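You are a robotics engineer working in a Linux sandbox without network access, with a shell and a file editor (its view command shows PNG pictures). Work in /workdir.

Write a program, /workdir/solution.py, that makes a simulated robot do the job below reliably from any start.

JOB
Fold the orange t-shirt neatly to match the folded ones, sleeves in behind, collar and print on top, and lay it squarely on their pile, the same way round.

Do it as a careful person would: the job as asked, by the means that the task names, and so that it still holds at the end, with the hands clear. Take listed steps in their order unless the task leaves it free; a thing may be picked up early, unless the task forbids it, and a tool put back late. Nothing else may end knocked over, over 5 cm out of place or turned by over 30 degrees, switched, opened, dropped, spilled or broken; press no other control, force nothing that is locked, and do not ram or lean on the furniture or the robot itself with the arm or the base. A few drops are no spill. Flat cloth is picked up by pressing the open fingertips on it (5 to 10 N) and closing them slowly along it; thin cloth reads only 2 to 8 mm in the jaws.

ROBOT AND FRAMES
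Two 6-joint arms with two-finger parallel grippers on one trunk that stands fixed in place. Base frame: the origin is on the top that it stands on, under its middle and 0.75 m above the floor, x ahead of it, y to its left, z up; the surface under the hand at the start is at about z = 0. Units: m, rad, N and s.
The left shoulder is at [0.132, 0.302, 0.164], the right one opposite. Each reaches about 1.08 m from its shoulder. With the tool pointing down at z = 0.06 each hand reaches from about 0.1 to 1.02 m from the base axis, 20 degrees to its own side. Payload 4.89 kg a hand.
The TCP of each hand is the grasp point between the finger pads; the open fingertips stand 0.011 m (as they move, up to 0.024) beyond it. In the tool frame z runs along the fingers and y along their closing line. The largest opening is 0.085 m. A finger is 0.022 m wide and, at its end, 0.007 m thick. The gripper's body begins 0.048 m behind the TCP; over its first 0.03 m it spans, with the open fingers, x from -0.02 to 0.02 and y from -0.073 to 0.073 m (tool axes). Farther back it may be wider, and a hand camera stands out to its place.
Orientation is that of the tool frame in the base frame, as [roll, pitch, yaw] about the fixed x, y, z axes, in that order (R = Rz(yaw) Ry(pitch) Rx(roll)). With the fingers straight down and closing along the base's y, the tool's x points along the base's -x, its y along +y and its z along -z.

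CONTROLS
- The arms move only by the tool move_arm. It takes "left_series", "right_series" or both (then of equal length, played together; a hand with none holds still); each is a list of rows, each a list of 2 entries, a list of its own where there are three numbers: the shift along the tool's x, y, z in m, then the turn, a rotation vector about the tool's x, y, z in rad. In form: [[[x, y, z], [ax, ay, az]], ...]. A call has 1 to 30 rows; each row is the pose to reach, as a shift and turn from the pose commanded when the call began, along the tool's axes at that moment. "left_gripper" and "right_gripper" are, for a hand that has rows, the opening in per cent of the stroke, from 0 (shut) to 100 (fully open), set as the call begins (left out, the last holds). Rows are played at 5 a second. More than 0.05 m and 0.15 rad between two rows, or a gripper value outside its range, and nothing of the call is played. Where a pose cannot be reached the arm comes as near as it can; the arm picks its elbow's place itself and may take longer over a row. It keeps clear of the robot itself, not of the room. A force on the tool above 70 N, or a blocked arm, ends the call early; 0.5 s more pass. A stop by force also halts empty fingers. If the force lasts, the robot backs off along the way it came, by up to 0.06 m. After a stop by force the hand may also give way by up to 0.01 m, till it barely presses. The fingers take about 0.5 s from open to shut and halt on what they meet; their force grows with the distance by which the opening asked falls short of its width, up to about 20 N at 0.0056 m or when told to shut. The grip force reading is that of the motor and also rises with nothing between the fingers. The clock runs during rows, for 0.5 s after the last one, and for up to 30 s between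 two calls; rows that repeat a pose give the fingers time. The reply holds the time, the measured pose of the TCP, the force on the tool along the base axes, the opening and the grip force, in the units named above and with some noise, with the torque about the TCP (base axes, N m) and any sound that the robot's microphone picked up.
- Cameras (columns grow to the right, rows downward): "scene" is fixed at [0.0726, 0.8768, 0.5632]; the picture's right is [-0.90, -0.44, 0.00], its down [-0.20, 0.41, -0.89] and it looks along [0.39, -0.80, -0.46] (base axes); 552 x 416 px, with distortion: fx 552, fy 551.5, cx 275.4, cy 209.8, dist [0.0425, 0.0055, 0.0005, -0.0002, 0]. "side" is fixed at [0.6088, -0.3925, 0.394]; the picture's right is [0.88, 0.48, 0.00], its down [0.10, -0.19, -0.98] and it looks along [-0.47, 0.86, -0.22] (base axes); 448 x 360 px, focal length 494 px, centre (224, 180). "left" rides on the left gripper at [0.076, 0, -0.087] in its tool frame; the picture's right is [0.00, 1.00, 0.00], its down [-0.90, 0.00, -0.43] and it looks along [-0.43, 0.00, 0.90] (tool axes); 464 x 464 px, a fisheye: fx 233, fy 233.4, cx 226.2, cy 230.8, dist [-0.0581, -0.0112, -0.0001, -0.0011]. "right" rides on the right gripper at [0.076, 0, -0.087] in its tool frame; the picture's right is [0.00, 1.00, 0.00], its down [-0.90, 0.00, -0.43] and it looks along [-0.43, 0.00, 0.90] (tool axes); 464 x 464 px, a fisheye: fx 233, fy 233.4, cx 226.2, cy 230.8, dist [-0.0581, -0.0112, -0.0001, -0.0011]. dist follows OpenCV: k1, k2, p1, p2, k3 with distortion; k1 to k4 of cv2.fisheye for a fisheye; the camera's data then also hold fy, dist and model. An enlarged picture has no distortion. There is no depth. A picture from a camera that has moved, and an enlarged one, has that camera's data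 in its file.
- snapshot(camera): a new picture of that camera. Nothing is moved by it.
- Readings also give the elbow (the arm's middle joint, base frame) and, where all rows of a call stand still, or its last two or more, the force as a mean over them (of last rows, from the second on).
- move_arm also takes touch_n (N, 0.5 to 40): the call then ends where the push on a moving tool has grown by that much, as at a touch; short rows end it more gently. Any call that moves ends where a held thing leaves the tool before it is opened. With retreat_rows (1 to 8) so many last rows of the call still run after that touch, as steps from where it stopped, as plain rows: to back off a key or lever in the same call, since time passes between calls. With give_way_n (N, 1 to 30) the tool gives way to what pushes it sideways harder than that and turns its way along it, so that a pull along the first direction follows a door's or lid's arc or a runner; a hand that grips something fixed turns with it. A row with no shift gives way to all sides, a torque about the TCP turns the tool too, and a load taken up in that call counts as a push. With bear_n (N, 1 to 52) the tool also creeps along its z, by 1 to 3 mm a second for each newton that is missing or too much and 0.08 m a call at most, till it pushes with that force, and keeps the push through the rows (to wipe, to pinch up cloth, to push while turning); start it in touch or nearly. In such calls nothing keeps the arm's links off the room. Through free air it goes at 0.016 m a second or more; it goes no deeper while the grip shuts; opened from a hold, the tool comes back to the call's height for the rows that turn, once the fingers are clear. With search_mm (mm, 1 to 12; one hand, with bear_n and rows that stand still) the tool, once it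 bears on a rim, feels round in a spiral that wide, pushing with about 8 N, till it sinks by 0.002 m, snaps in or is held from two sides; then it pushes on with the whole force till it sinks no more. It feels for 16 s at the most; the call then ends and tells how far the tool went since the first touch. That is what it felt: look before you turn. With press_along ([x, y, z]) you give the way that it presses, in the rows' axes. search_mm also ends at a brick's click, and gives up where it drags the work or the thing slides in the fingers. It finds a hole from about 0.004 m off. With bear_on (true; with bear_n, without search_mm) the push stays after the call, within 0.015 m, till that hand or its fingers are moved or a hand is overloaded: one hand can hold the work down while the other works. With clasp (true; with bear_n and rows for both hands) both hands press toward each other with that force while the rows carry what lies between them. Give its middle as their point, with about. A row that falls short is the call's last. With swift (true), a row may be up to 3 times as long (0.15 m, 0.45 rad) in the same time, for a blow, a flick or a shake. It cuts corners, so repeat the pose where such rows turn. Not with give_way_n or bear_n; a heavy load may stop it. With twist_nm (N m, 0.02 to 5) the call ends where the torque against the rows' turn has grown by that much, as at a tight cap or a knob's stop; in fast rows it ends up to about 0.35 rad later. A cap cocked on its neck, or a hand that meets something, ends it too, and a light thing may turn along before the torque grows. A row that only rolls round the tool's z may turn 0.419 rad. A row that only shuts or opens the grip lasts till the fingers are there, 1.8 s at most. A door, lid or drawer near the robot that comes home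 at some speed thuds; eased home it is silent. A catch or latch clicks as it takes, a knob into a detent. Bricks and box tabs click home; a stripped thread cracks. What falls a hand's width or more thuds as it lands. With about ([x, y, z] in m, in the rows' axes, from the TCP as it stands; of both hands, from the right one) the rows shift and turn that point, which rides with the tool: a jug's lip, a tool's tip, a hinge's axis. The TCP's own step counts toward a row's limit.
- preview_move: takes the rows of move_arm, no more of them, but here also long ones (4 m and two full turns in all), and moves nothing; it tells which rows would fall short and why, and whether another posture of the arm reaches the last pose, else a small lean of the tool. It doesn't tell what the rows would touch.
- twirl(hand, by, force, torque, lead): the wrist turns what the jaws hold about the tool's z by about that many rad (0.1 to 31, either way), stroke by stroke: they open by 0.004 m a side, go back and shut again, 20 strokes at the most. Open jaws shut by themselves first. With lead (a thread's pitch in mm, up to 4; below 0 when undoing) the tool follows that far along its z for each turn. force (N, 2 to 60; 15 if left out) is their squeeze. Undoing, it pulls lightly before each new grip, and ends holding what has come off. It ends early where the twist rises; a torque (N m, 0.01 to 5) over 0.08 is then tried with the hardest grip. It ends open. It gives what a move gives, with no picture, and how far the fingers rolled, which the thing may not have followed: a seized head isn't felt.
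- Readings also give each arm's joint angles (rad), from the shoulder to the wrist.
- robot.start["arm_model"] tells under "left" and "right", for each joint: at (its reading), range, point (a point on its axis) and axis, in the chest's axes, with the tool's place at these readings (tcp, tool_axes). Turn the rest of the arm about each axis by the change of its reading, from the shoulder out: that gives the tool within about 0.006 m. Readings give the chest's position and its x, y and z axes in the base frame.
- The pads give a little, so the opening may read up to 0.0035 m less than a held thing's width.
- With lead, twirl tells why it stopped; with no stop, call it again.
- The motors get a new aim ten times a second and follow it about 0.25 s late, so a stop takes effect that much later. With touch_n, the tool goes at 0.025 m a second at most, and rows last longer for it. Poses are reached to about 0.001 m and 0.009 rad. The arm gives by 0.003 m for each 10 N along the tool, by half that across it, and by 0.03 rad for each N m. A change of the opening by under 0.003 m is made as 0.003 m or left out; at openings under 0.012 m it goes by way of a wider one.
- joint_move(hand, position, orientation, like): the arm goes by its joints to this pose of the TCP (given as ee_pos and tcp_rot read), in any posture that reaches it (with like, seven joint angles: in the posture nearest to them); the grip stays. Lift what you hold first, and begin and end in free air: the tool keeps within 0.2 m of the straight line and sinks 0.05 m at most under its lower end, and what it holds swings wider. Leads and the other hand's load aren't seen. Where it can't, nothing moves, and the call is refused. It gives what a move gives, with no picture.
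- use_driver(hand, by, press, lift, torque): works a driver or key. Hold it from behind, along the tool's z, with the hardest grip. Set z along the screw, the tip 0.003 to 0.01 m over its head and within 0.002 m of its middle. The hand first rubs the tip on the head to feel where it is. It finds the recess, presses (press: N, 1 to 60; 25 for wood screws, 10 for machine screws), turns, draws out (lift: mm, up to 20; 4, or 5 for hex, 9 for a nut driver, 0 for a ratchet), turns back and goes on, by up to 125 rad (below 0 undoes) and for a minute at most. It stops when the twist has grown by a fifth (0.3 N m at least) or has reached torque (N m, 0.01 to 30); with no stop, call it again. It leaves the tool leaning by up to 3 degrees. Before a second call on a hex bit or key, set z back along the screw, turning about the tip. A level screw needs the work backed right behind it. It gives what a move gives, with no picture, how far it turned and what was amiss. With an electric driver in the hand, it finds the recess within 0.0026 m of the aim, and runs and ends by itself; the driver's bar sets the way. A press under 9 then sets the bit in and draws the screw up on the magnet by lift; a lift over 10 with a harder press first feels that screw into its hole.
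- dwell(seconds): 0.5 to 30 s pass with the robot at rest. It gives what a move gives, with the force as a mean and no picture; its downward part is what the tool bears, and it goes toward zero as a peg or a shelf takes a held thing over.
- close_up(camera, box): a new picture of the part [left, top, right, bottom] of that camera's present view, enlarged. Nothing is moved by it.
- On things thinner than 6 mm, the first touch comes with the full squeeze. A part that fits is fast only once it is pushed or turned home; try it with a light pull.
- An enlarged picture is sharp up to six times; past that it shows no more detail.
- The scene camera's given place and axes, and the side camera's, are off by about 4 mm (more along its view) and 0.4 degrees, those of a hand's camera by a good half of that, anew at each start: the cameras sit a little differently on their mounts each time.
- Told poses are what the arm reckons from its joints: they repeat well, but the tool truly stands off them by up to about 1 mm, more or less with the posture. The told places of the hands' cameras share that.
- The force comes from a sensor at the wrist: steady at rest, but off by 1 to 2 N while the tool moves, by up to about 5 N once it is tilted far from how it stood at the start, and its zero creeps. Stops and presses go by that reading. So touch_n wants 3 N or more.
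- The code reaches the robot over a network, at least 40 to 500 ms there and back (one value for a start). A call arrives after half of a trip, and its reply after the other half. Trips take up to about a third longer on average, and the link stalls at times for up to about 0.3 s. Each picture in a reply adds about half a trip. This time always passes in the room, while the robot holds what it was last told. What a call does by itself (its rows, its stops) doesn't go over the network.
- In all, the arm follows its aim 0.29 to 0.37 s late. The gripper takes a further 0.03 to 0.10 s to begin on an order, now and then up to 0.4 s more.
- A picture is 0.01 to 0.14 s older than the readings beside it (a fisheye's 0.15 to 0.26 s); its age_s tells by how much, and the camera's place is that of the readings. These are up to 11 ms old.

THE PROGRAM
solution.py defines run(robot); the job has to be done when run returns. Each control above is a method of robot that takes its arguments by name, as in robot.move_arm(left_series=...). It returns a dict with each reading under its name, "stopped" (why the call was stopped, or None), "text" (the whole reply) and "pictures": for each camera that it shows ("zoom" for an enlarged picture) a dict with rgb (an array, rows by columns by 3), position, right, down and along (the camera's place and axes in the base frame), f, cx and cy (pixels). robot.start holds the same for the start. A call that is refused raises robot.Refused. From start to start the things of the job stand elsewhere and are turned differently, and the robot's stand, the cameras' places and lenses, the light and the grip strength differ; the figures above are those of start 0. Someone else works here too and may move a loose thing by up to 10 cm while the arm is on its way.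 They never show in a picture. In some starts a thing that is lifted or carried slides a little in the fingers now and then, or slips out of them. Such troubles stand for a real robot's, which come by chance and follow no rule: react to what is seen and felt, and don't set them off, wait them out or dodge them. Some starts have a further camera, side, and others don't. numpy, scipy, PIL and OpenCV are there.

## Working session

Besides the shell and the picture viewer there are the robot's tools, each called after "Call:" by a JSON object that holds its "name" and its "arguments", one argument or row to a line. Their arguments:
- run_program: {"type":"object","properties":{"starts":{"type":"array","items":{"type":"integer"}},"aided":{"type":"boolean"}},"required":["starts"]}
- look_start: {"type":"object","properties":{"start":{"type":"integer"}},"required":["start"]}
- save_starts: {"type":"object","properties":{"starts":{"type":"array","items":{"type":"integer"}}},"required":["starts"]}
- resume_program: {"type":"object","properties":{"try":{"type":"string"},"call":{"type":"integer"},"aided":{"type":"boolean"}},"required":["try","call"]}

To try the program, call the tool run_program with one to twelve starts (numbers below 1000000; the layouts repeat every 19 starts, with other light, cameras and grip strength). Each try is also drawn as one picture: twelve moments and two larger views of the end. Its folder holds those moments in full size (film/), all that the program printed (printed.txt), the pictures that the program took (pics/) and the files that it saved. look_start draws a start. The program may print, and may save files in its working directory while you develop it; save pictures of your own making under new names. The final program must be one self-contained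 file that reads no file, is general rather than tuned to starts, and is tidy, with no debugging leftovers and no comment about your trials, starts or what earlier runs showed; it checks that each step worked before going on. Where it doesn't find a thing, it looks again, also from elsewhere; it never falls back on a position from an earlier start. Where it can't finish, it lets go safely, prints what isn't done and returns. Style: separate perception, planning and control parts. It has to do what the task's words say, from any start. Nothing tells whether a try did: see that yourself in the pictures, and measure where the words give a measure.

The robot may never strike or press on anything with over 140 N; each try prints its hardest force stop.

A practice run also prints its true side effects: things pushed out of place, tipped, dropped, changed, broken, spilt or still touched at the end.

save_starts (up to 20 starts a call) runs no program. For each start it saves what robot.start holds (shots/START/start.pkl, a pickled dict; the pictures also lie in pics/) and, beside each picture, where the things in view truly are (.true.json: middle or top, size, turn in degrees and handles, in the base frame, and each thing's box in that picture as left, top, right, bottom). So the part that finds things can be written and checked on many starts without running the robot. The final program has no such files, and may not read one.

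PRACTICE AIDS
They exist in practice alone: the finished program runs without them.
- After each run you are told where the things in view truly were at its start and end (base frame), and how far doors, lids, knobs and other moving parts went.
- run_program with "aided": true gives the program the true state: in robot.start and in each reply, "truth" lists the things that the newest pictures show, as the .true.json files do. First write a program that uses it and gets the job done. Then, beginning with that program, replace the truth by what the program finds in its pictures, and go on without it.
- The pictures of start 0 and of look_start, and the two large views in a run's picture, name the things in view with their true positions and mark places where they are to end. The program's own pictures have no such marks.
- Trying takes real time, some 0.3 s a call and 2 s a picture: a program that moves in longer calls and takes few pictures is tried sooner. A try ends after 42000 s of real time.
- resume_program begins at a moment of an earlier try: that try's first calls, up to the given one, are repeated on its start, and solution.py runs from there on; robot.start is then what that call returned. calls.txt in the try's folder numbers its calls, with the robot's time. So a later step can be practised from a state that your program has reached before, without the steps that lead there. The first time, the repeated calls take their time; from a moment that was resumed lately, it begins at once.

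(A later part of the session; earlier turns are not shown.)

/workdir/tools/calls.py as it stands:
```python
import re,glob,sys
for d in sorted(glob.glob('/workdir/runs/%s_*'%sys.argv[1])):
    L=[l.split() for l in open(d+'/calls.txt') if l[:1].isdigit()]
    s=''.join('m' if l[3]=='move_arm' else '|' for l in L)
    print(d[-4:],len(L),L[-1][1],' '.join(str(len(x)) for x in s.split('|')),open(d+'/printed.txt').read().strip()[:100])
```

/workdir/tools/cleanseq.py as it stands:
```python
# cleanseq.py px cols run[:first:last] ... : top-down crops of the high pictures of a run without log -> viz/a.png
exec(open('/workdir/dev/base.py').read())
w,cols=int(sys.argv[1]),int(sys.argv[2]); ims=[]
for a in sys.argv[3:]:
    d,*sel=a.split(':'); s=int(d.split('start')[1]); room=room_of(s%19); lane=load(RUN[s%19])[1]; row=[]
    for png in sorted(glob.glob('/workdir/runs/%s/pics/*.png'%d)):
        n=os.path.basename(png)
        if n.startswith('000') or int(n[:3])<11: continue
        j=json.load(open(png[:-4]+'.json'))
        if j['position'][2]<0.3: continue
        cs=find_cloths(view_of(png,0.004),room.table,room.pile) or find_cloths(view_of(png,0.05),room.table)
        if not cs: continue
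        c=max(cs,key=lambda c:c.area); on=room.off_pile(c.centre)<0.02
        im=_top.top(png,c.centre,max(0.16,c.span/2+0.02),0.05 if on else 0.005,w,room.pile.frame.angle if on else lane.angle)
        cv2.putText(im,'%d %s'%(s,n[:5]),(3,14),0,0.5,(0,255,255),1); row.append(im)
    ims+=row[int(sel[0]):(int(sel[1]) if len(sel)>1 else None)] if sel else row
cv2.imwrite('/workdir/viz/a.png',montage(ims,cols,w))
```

View /workdir/viz/a.png

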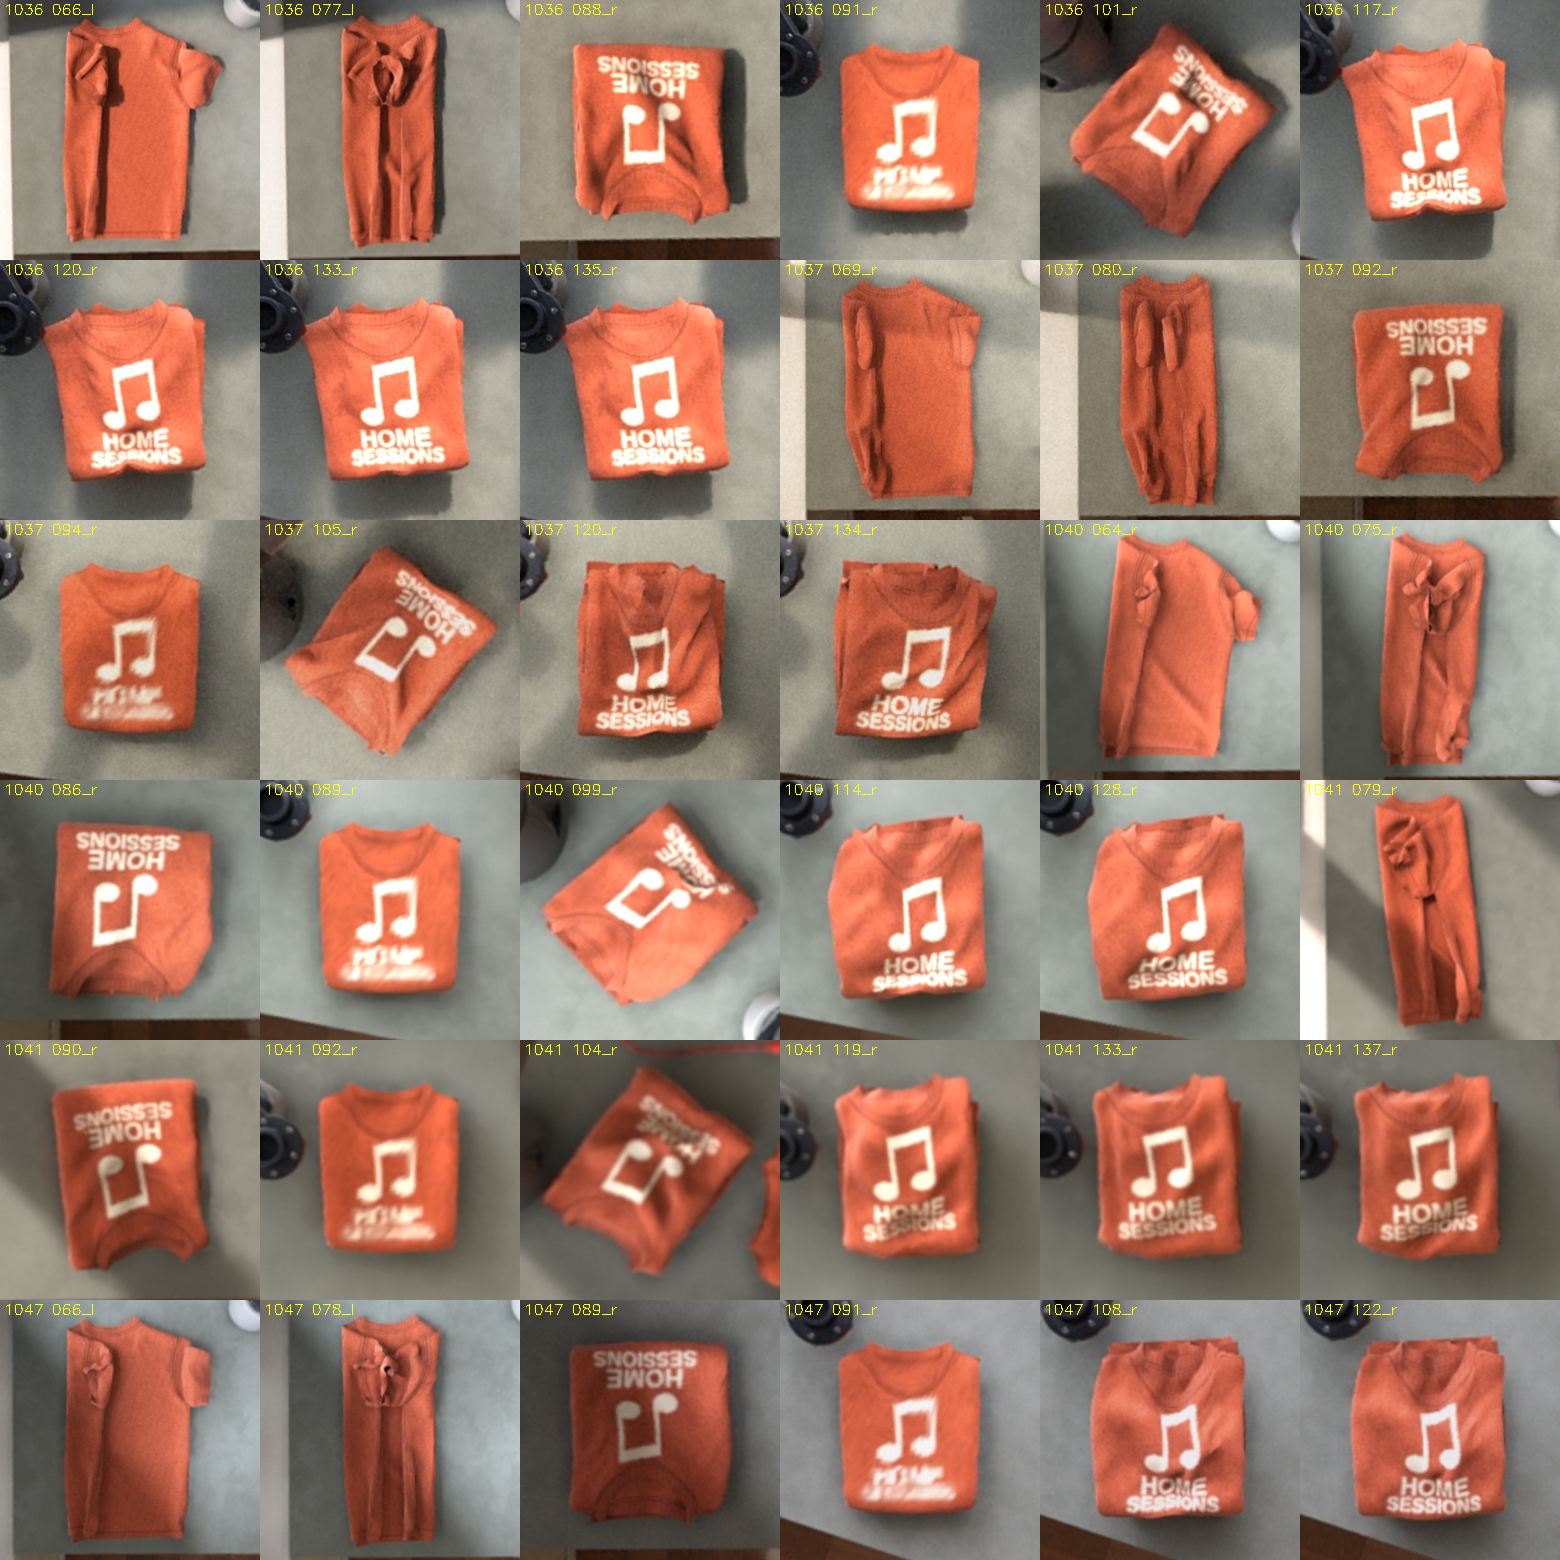

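Call:
{"name": "run_program", "arguments": {
  "starts": [1048,1049,1050,1051,1052,1053,1054,1055,1056,1057,1058,1059]
}}

```text
start 1048: the simulator could not run this start; take another

start 1049: the program ran to its end; ended at 294 s after 107 calls; force stops 0; side effects: none; picture: runs/065_start1049/film.png
truly, at the start (base frame, m): orange t-shirt middle [0.344, 0.172, 0.034], its own corners (two of the hem, then the upper outer ends) [[0.401, 0.116, 0.001], [0.345, 0.16, 0.001], [0.379, 0.275, 0.001], [0.335, 0.091, 0.001]], the middle of its top edge [0.298, 0.24, 0.01], 18% lying open; window handle middle [0.414, -0.334, 0.377], turned to 0.0 degrees (shut 0.0, open 90.0)
truly, at the end (base frame, m): orange t-shirt middle [-0.239, -0.013, 0.054], its own corners (two of the hem, then the upper outer ends) [[-0.152, -0.059, 0.053], [-0.184, -0.099, 0.059], [-0.262, -0.032, 0.051], [-0.221, -0.02, 0.055]], the middle of its top edge [-0.189, -0.096, 0.061], 27% lying open; folded orange t-shirt middle [-0.243, -0.007, 0.031], turned -141.0 degrees; folded orange t-shirt middle [-0.238, -0.02, 0.01], turned -143.0 degrees; red plug middle [-0.304, -0.249, 0.007], turned 45.0 degrees; red plug middle [-0.333, -0.279, 0.007], turned 45.0 degrees; red patch lead middle [-0.227, -0.356, 0.003]; green plug middle [-0.362, -0.308, 0.007], turned 45.0 degrees
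truly, parts that move: window handle turns from 0 (shut) to 90 (open) degrees: 0 at the start, 0 to 0 on the way, 0 at the end; window sash turns from 0 (shut) to 80 (open) degrees: 0 at the start, 0 to 0 on the way, 0 at the end; synthesizer tune knob turns from 0 (shut) to 270 (open) degrees: 135 at the start, 135 to 135 on the way, 135 at the end; synthesizer speed knob turns from 0 (shut) to 270 (open) degrees: 135 at the start, 135 to 135 on the way, 135 at the end; synthesizer decay knob turns from 0 (shut) to 270 (open) degrees: 135 at the start, 135 to 135 on the way, 135 at the end

start 1050: the program ran to its end; ended at 233 s after 101 calls; force stops 0; side effects: none; picture: runs/065_start1050/film.png
truly, at the start (base frame, m): orange t-shirt middle [0.396, 0.334, 0.034], its own corners (two of the hem, then the upper outer ends) [[0.467, 0.37, 0.001], [0.406, 0.331, 0.001], [0.308, 0.4, 0.001], [0.469, 0.3, 0.001]], the middle of its top edge [0.316, 0.312, 0.01], 18% lying open; window handle middle [0.779, 0.006, 0.377], turned to 0.0 degrees (shut 0.0, open 90.0)
truly, at the end (base frame, m): orange t-shirt middle [0.107, -0.197, 0.056], its own corners (two of the hem, then the upper outer ends) [[0.193, -0.182, 0.061], [0.175, -0.256, 0.051], [0.112, -0.229, 0.052], [0.122, -0.208, 0.055]], the middle of its top edge [0.206, -0.231, 0.043], 26% lying open; folded orange t-shirt middle [0.102, -0.192, 0.031], turned -110.0 degrees; folded orange t-shirt middle [0.113, -0.194, 0.01], turned -116.0 degrees; red plug middle [0.212, -0.441, 0.007], turned 90.0 degrees; red plug middle [0.212, -0.483, 0.007], turned 90.0 degrees; synthesizer level knob middle [0.308, -0.814, 0.064], turned to 135.0 degrees (shut 0.0, open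 270.0); green plug middle [0.212, -0.524, 0.007], turned 90.0 degrees; synthesizer decay knob middle [0.308, -0.758, 0.064], turned to 135.0 degrees (shut 0.0, open 270.0); green plug middle [0.212, -0.566, 0.007], turned 90.0 degrees; red patch lead middle [0.341, -0.462, 0.003]
truly, parts that move: window handle turns from 0 (shut) to 90 (open) degrees: 0 at the start, 0 to 0 on the way, 0 at the end; window sash turns from 0 (shut) to 80 (open) degrees: 0 at the start, 0 to 0 on the way, 0 at the end; synthesizer tune knob turns from 0 (shut) to 270 (open) degrees: 135 at the start, 135 to 135 on the way, 135 at the end; synthesizer speed knob turns from 0 (shut) to 270 (open) degrees: 135 at the start, 135 to 135 on the way, 135 at the end; synthesizer level knob turns from 0 (shut) to 270 (open) degrees: 135 at the start, 135 to 135 on the way, 135 at the end; synthesizer decay knob turns from 0 (shut) to 270 (open) degrees: 135 at the start, 135 to 135 on the way, 135 at the end

start 1051: the program ran to its end; ended at 395 s after 162 calls; force stops 0; side effects: none; picture: runs/065_start1051/film.png
truly, at the start (base frame, m): orange t-shirt middle [0.302, 0.142, 0.034], its own corners (two of the hem, then the upper outer ends) [[0.349, 0.077, 0.001], [0.301, 0.131, 0.001], [0.353, 0.238, 0.001], [0.28, 0.064, 0.001]], the middle of its top edge [0.267, 0.217, 0.01], 18% lying open; window handle middle [0.414, -0.405, 0.377], turned to 0.0 degrees (shut 0.0, open 90.0)
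truly, at the end (base frame, m): orange t-shirt middle [-0.242, -0.017, 0.056], its own corners (two of the hem, then the upper outer ends) [[-0.168, -0.05, 0.049], [-0.214, -0.087, 0.053], [-0.283, -0.048, 0.05], [-0.191, 0.02, 0.053]], the middle of its top edge [-0.157, -0.087, 0.049], 25% lying open; folded orange t-shirt middle [-0.245, -0.018, 0.031], turned -133.0 degrees; folded orange t-shirt middle [-0.233, -0.027, 0.01], turned -135.0 degrees
truly, parts that move: window handle turns from 0 (shut) to 90 (open) degrees: 0 at the start, 0 to 0 on the way, 0 at the end; window sash turns from 0 (shut) to 80 (open) degrees: 0 at the start, 0 to 0 on the way, 0 at the end; synthesizer speed knob turns from 0 (shut) to 270 (open) degrees: 135 at the start, 135 to 135 on the way, 135 at the end

start 1052: the program ran to its end; ended at 332 s after 104 calls; force stops 0; side effects: none; picture: runs/065_start1052/film.png
truly, at the start (base frame, m): orange t-shirt middle [0.245, 0.155, 0.034], its own corners (two of the hem, then the upper outer ends) [[0.301, 0.099, 0.001], [0.245, 0.144, 0.001], [0.28, 0.259, 0.001], [0.235, 0.075, 0.001]], the middle of its top edge [0.198, 0.224, 0.01], 18% lying open; window handle middle [0.343, -0.405, 0.377], turned to 0.0 degrees (shut 0.0, open 90.0)
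truly, at the end (base frame, m): orange t-shirt middle [-0.291, -0.044, 0.054], its own corners (two of the hem, then the upper outer ends) [[-0.212, -0.04, 0.05], [-0.211, -0.069, 0.054], [-0.294, -0.089, 0.05], [-0.313, 0.008, 0.052]], the middle of its top edge [-0.183, -0.064, 0.044], 27% lying open; folded orange t-shirt middle [-0.286, -0.051, 0.031], turned -102.0 degrees; folded orange t-shirt middle [-0.282, -0.053, 0.01], turned -104.0 degrees; red plug middle [-0.374, -0.32, 0.007], turned 45.0 degrees; red plug middle [-0.404, -0.35, 0.007], turned 45.0 degrees; green plug middle [-0.433, -0.379, 0.007], turned 45.0 degrees
truly, parts that move: window handle turns from 0 (shut) to 90 (open) degrees: 0 at the start, 0 to 0 on the way, 0 at the end; window sash turns from 0 (shut) to 80 (open) degrees: 0 at the start, 0 to 0 on the way, 0 at the end

start 1053: the program ran to its end; ended at 272 s after 114 calls; force stops 0; side effects: none; picture: runs/065_start1053/film.png
truly, at the start (base frame, m): orange t-shirt middle [0.34, 0.191, 0.034], its own corners (two of the hem, then the upper outer ends) [[0.389, 0.128, 0.001], [0.34, 0.18, 0.001], [0.389, 0.289, 0.001], [0.32, 0.112, 0.001]], the middle of its top edge [0.304, 0.265, 0.009], 18% lying open; window handle middle [0.414, -0.405, 0.377], turned to 0.0 degrees (shut 0.0, open 90.0)
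truly, at the end (base frame, m): orange t-shirt middle [-0.208, -0.091, 0.055], its own corners (two of the hem, then the upper outer ends) [[-0.12, -0.133, 0.051], [-0.134, -0.158, 0.051], [-0.231, -0.129, 0.05], [-0.221, -0.081, 0.052]], the middle of its top edge [-0.128, -0.15, 0.053], 26% lying open; folded orange t-shirt middle [-0.206, -0.097, 0.031], turned -133.0 degrees; folded orange t-shirt middle [-0.198, -0.102, 0.01], turned -135.0 degrees; red plug middle [-0.304, -0.32, 0.007], turned 45.0 degrees; red plug middle [-0.333, -0.35, 0.007], turned 45.0 degrees; green plug middle [-0.362, -0.379, 0.007], turned 45.0 degrees; red patch lead middle [-0.227, -0.427, 0.003]; green plug middle [-0.392, -0.408, 0.007], turned 45.0 degrees; green patch lead middle [-0.285, -0.485, 0.003]
truly, parts that move: window handle turns from 0 (shut) to 90 (open) degrees: 0 at the start, 0 to 0 on the way, 0 at the end; synthesizer tune knob turns from 0 (shut) to 270 (open) degrees: 135 at the start, 135 to 135 on the way, 135 at the end; synthesizer speed knob turns from 0 (shut) to 270 (open) degrees: 135 at the start, 135 to 135 on the way, 135 at the end; synthesizer decay knob turns from 0 (shut) to 270 (open) degrees: 135 at the start, 135 to 135 on the way, 135 at the end

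start 1054: the program ran to its end; ended at 256 s after 100 calls; force stops 0; side effects: none; picture: runs/065_start1054/film.png
truly, at the start (base frame, m): orange t-shirt middle [0.306, 0.127, 0.034], its own corners (two of the hem, then the upper outer ends) [[0.349, 0.06, 0.001], [0.304, 0.116, 0.001], [0.363, 0.22, 0.001], [0.279, 0.051, 0.001]], the middle of its top edge [0.276, 0.204, 0.009], 18% lying open; window handle middle [0.414, -0.405, 0.377], turned to 0.0 degrees (shut 0.0, open 90.0)
truly, at the end (base frame, m): orange t-shirt middle [-0.218, -0.059, 0.054], its own corners (two of the hem, then the upper outer ends) [[-0.124, -0.069, 0.062], [-0.135, -0.122, 0.053], [-0.245, -0.107, 0.051], [-0.226, 0.021, 0.052]], the middle of its top edge [-0.127, -0.099, 0.06], 25% lying open; folded orange t-shirt middle [-0.215, -0.064, 0.031], turned -117.0 degrees; folded orange t-shirt middle [-0.206, -0.065, 0.01], turned -118.0 degrees; red plug middle [-0.304, -0.32, 0.007], turned 45.0 degrees; red plug middle [-0.333, -0.35, 0.007], turned 45.0 degrees; red patch lead middle [-0.227, -0.427, 0.003]
truly, parts that move: window handle turns from 0 (shut) to 90 (open) degrees: 0 at the start, 0 to 0 on the way, 0 at the end; window sash turns from 0 (shut) to 80 (open) degrees: 0 at the start, 0 to 0 on the way, 0 at the end

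start 1055: the program ran to its end; ended at 269 s after 105 calls; force stops 0; side effects: none; picture: runs/065_start1055/film.png
truly, at the start (base frame, m): orange t-shirt middle [0.331, 0.11, 0.034], its own corners (two of the hem, then the upper outer ends) [[0.394, 0.061, 0.001], [0.333, 0.099, 0.001], [0.355, 0.217, 0.001], [0.331, 0.029, 0.001]], the middle of its top edge [0.278, 0.173, 0.01], 18% lying open; window handle middle [0.414, -0.405, 0.377], turned to 0.0 degrees (shut 0.0, open 90.0)
truly, at the end (base frame, m): orange t-shirt middle [-0.22, -0.065, 0.053], its own corners (two of the hem, then the upper outer ends) [[-0.126, -0.092, 0.055], [-0.141, -0.124, 0.051], [-0.249, -0.112, 0.05], [-0.219, -0.08, 0.057]], the middle of its top edge [-0.132, -0.114, 0.053], 26% lying open; folded orange t-shirt middle [-0.207, -0.076, 0.031], turned -123.0 degrees; folded orange t-shirt middle [-0.195, -0.076, 0.01], turned -124.0 degrees; red plug middle [-0.304, -0.32, 0.007], turned 45.0 degrees; red plug middle [-0.333, -0.35, 0.007], turned 45.0 degrees; red patch lead middle [-0.227, -0.427, 0.003]
truly, parts that move: window handle turns from 0 (shut) to 90 (open) degrees: 0 at the start, 0 to 0 on the way, 0 at the end; window sash turns from 0 (shut) to 80 (open) degrees: 0 at the start, 0 to 0 on the way, 0 at the end

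start 1056: the program ran to its end; ended at 296 s after 110 calls; force stops 0; side effects: none; picture: runs/065_start1056/film.png
truly, at the start (base frame, m): orange t-shirt middle [0.32, 0.118, 0.034], its own corners (two of the hem, then the upper outer ends) [[0.361, 0.05, 0.001], [0.318, 0.107, 0.001], [0.379, 0.21, 0.001], [0.291, 0.042, 0.001]], the middle of its top edge [0.292, 0.196, 0.01], 18% lying open
truly, at the end (base frame, m): orange t-shirt middle [-0.242, -0.056, 0.054], its own corners (two of the hem, then the upper outer ends) [[-0.142, -0.036, 0.053], [-0.177, -0.125, 0.051], [-0.253, -0.096, 0.054], [-0.231, -0.085, 0.05]], the middle of its top edge [-0.16, -0.124, 0.056], 26% lying open; folded orange t-shirt middle [-0.237, -0.07, 0.031], turned -128.0 degrees; folded orange t-shirt middle [-0.226, -0.072, 0.01], turned -130.0 degrees; red plug middle [-0.304, -0.32, 0.007], turned 45.0 degrees; red plug middle [-0.333, -0.35, 0.007], turned 45.0 degrees; red patch lead middle [-0.227, -0.427, 0.003]; green plug middle [-0.362, -0.379, 0.007], turned 45.0 degrees
truly, parts that move: window handle turns from 0 (shut) to 90 (open) degrees: 0 at the start, 0 to 0 on the way, 0 at the end; window sash turns from 0 (shut) to 80 (open) degrees: 0 at the start, 0 to 0 on the way, 0 at the end; synthesizer tune knob turns from 0 (shut) to 270 (open) degrees: 135 at the start, 135 to 135 on the way, 135 at the end; synthesizer speed knob turns from 0 (shut) to 270 (open) degrees: 135 at the start, 135 to 135 on the way, 135 at the end

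start 1057: the program ran to its end; ended at 290 s after 104 calls; force stops 0; side effects: none; picture: runs/065_start1057/film.png
truly, at the start (base frame, m): orange t-shirt middle [0.449, 0.492, 0.034], its own corners (two of the hem, then the upper outer ends) [[0.526, 0.512, 0.001], [0.459, 0.487, 0.001], [0.378, 0.575, 0.001], [0.514, 0.442, 0.001]], the middle of its top edge [0.367, 0.487, 0.01], 18% lying open; folded orange t-shirt middle [0.185, -0.069, 0.031], turned -89.0 degrees; window handle middle [0.829, 0.156, 0.377], turned to 0.0 degrees (shut 0.0, open 90.0); folded orange t-shirt middle [0.193, -0.067, 0.01], turned -90.0 degrees; red patch lead middle [0.391, -0.312, 0.003]
truly, at the end (base frame, m): orange t-shirt middle [0.179, -0.075, 0.053], its own corners (two of the hem, then the upper outer ends) [[0.256, -0.036, 0.049], [0.27, -0.108, 0.054], [0.196, -0.125, 0.052], [0.19, -0.101, 0.05]], the middle of its top edge [0.283, -0.073, 0.047], 26% lying open; folded orange t-shirt middle [0.184, -0.069, 0.031], turned -89.0 degrees; folded orange t-shirt middle [0.193, -0.067, 0.01], turned -90.0 degrees
truly, parts that move: window handle turns from 0 (shut) to 90 (open) degrees: 0 at the start, 0 to 0 on the way, 0 at the end; synthesizer tune knob turns from 0 (shut) to 270 (open) degrees: 135 at the start, 135 to 135 on the way, 135 at the end; window sash turns from 0 (shut) to 80 (open) degrees: 0 at the start, 0 to 0 on the way, 0 at the end; synthesizer speed knob turns from 0 (shut) to 270 (open) degrees: 135 at the start, 135 to 135 on the way, 135 at the end

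start 1058: the program ran to its end; ended at 248 s after 99 calls; force stops 0; side effects: none; picture: runs/065_start1058/film.png
truly, at the start (base frame, m): orange t-shirt middle [0.273, 0.338, 0.034], its own corners (two of the hem, then the upper outer ends) [[0.346, 0.368, 0.001], [0.283, 0.334, 0.001], [0.19, 0.41, 0.001], [0.344, 0.298, 0.001]], the middle of its top edge [0.192, 0.321, 0.01], 18% lying open; window handle middle [0.779, 0.006, 0.377], turned to 0.0 degrees (shut 0.0, open 90.0)
truly, at the end (base frame, m): orange t-shirt middle [0.139, -0.205, 0.055], its own corners (two of the hem, then the upper outer ends) [[0.238, -0.18, 0.05], [0.222, -0.25, 0.054], [0.119, -0.264, 0.05], [0.155, -0.202, 0.055]], the middle of its top edge [0.237, -0.245, 0.054], 26% lying open; folded orange t-shirt middle [0.133, -0.205, 0.031], turned -109.0 degrees; folded orange t-shirt middle [0.14, -0.206, 0.01], turned -112.0 degrees; red plug middle [0.212, -0.441, 0.007], turned 90.0 degrees; red plug middle [0.212, -0.483, 0.007], turned 90.0 degrees
truly, parts that move: window handle turns from 0 (shut) to 90 (open) degrees: 0 at the start, 0 to 0 on the way, 0 at the end; synthesizer tune knob turns from 0 (shut) to 270 (open) degrees: 135 at the start, 135 to 135 on the way, 135 at the end

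start 1059: the program ran to its end; ended at 278 s after 110 calls; force stops 0; side effects: none; picture: runs/065_start1059/film.png
truly, at the start (base frame, m): orange t-shirt middle [0.335, 0.188, 0.034], its own corners (two of the hem, then the upper outer ends) [[0.392, 0.133, 0.001], [0.335, 0.177, 0.001], [0.368, 0.293, 0.001], [0.326, 0.108, 0.001]], the middle of its top edge [0.287, 0.256, 0.01], 18% lying open; window handle middle [0.414, -0.405, 0.377], turned to 0.0 degrees (shut 0.0, open 90.0)
truly, at the end (base frame, m): orange t-shirt middle [-0.242, -0.03, 0.055], its own corners (two of the hem, then the upper outer ends) [[-0.134, -0.068, 0.053], [-0.16, -0.099, 0.052], [-0.286, -0.081, 0.051], [-0.245, 0.041, 0.057]], the middle of its top edge [-0.154, -0.073, 0.061], 25% lying open; folded orange t-shirt middle [-0.236, -0.039, 0.031], turned -124.0 degrees; folded orange t-shirt middle [-0.222, -0.04, 0.01], turned -126.0 degrees; red plug middle [-0.304, -0.32, 0.007], turned 45.0 degrees; window handle middle [0.414, -0.405, 0.377], turned to 0.0 degrees (shut 0.0, open 90.0); red plug middle [-0.333, -0.35, 0.007], turned 45.0 degrees; green plug middle [-0.362, -0.379, 0.007], turned 45.0 degrees
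truly, parts that move: window handle turns from 0 (shut) to 90 (open) degrees: 0 at the start, 0 to 0 on the way, 0 at the end; window sash turns from 0 (shut) to 80 (open) degrees: 0 at the start, 0 to 0 on the way, 0 at the end; synthesizer tune knob turns from 0 (shut) to 270 (open) degrees: 135 at the start, 135 to 135 on the way, 135 at the end
```

```bash
cd /workdir && cmp solution.py dev/solution_v4.py && echo same && cat > dev/ends/065.txt <<'EOF'
1049 -0.243 -0.007 -141 -0.239 -0.013 -0.189 -0.096
1050 0.102 -0.192 -110 0.107 -0.197 0.206 -0.231
1051 -0.245 -0.018 -133 -0.242 -0.017 -0.157 -0.087
1052 -0.286 -0.051 -102 -0.291 -0.044 -0.183 -0.064
1053 -0.206 -0.097 -133 -0.208 -0.091 -0.128 -0.15
1054 -0.215 -0.064 -117 -0.218 -0.059 -0.127 -0.099
1055 -0.207 -0.076 -123 -0.22 -0.065 -0.132 -0.114
1056 -0.237 -0.07 -128 -0.242 -0.056 -0.16 -0.124
1057 0.184 -0.069 -89 0.179 -0.075 0.283 -0.073
1058 0.133 -0.205 -109 0.139 -0.205 0.237 -0.245
1059 -0.236 -0.039 -124 -0.242 -0.03 -0.154 -0.073
EOF
export OMP_NUM_THREADS=1 OPENBLAS_NUM_THREADS=1; python tools/judge.py 065 400; cp viz/a.png viz/judge065.png; ls runs/065_start1048 2>&1; python tools/calls.py 065; cat runs/065_*/printed.txt
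```

```text
same
1049 L4  beyond edges collar/left/fold/right [ 0.002  0.001 -0.004  0.004] size diff [-0.002  0.006] turn -2 bulge 0.003 centre [ 0.007 -0.001] neck y -0.014 (off own middle -0.011)
1050 L5  beyond edges collar/left/fold/right [ 0.003 -0.001 -0.008  0.004] size diff [-0.005  0.003] turn 1 bulge 0.002 centre [ 0.006 -0.003] neck y -0.001 (off own middle 0.002)
1051 L6  beyond edges collar/left/fold/right [ 0.014 -0.001 -0.011 -0.007] size diff [ 0.003 -0.008] turn 3 bulge 0.002 centre [0.002 0.003] neck y 0.010 (off own middle 0.003)
1052 L7  beyond edges collar/left/fold/right [ 0.001  0.009 -0.005 -0.005] size diff [-0.004  0.004] turn 2 bulge 0.004 centre [-0.006  0.006] neck y 0.009 (off own middle 0.000)
1053 L8  beyond edges collar/left/fold/right [-0.002  0.008 -0.    -0.001] size diff [-0.002  0.008] turn 4 bulge 0.003 centre [-0.006  0.003] neck y 0.014 (off own middle 0.006)
1054 L9  beyond edges collar/left/fold/right [-0.005  0.005 -0.005 -0.009] size diff [-0.011 -0.004] turn 1 bulge 0.005 centre [-0.005  0.003] neck y 0.009 (off own middle 0.004)
1055 L10 beyond edges collar/left/fold/right [-0.013  0.007  0.012 -0.003] size diff [-0.001  0.004] turn 1 bulge 0.009 centre [-0.017  0.002] neck y 0.009 (off own middle 0.005)
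1056 L11 beyond edges collar/left/fold/right [-0.006  0.009  0.004 -0.003] size diff [-0.003  0.006] turn 0 bulge 0.010 centre [-0.013  0.008] neck y 0.005 (off own middle -0.001)
1057 L12 beyond edges collar/left/fold/right [ 0.001 -0.007 -0.005  0.003] size diff [-0.004 -0.004] turn 2 bulge 0.002 centre [-0.005 -0.006] neck y -0.006 (off own middle -0.002)
1058 L13 beyond edges collar/left/fold/right [ 0.006  0.009 -0.01  -0.008] size diff [-0.004  0.001] turn 2 bulge 0.005 centre [0.006 0.002] neck y -0.004 (off own middle -0.013)
1059 L14 beyond edges collar/left/fold/right [-0.011  0.002  0.001 -0.006] size diff [-0.01  -0.005] turn 1 bulge 0.005 centre [-0.01   0.004] neck y 0.018 (off own middle 0.015)
pics
printed.txt
solution.pyTraceback (most recent call last):
  File "/workdir/tools/calls.py", line 3, in <module>
    L=[l.split() for l in open(d+'/calls.txt') if l[:1].isdigit()]
                          ~~~~^^^^^^^^^^^^^^^^
FileNotFoundError: [Errno 2] No such file or directory: '/workdir/runs/065_start1048/calls.txt'
```

View /workdir/viz/judge065.png

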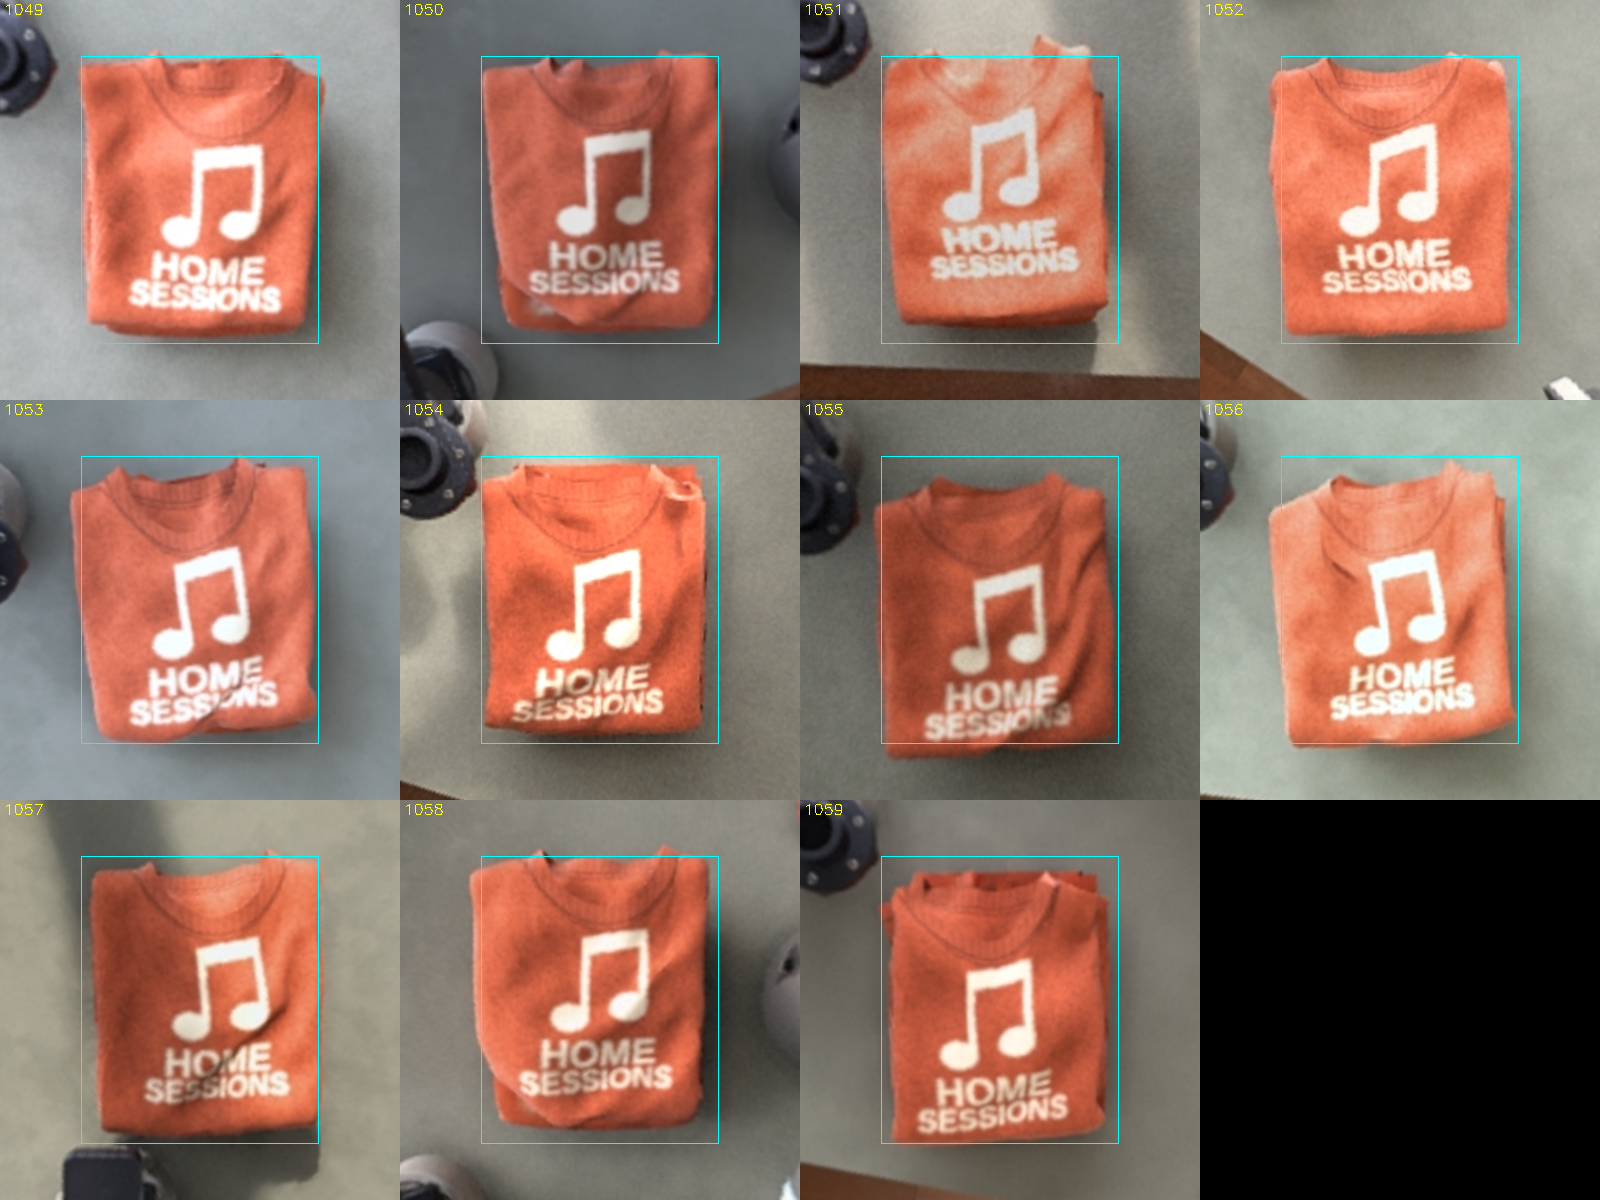

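```bash
cd /workdir && export OMP_NUM_THREADS=1 OPENBLAS_NUM_THREADS=1; ls runs/065_start1048/pics | tr '\n' ' '; echo; cat runs/065_start1048/printed.txt; sed -i "s/^\(\s*\)L=\[l.split/\1if not __import__('os').path.exists(d+'\/calls.txt'): continue\n&/" tools/calls.py; python tools/calls.py 065; cat runs/065_*/printed.txt; python tools/cleanseq.py 400 4 065_start1050:-4 065_start1058:-4 056_start1026:-4; cp viz/a.png viz/s3.png;  python tools/cleanseq.py 260 6 065_start1051:1; cp viz/a.png viz/s1051.png
```

```text
000_left.json 000_left.png 000_right.json 000_right.png 000_scene.json 000_scene.png 000_side.json 000_side.png 002_left.json 002_left.png 003_right.json 003_right.png 006_right.json 006_right.png 008_left.json 008_left.png 012_right.json 012_right.png 016_left.json 016_left.png 027_left.json 027_left.png 031_right.json 031_right.png 044_left.json 044_left.png 047_left.json 047_left.png 
1049 107 293.9 1 0 1 1 1 1 7 1 8 1 8 1 6 1 6 1 6 1 1 7 1 3 1 4 9 3 0 
1050 101 233.0 1 0 1 1 1 1 6 1 8 1 8 1 6 1 7 1 7 1 1 4 1 4 11 3 0 
1051 162 395.3 1 0 1 1 1 1 1 7 1 9 1 1 9 1 9 1 9 1 9 1 7 3 1 6 1 6 1 6 1 1 6 1 1 1 3 1 4 9 0 
1052 104 332.1 1 0 1 1 1 1 7 2 9 1 1 1 8 1 6 1 7 1 7 2 1 3 1 4 11 0 
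1053 114 271.7 1 0 1 1 1 1 7 1 9 1 8 1 6 1 6 1 7 1 1 6 1 1 1 3 1 4 11 3 0 
1054 100 256.2 1 0 1 1 1 1 7 1 8 1 7 1 6 1 6 1 7 1 1 4 1 4 11 3 0 
1055 105 269.0 1 0 1 1 1 1 7 1 8 1 8 1 6 1 6 1 7 1 1 6 1 3 1 4 11 0 
1056 110 295.7 1 0 1 1 1 1 7 1 8 1 8 1 7 1 7 1 6 1 1 6 1 1 1 3 1 4 11 0 
1057 104 289.8 1 0 1 1 1 1 7 2 9 1 8 1 6 1 6 1 6 1 1 4 1 4 1 1 11 1 0 
1058 99 247.5 1 0 1 1 1 1 6 1 8 1 8 1 6 1 6 1 6 1 1 4 1 4 11 3 0 
1059 110 277.9 1 0 1 1 1 1 7 1 9 1 8 1 6 1 6 1 7 1 1 6 1 3 1 4 11 3 0 
```

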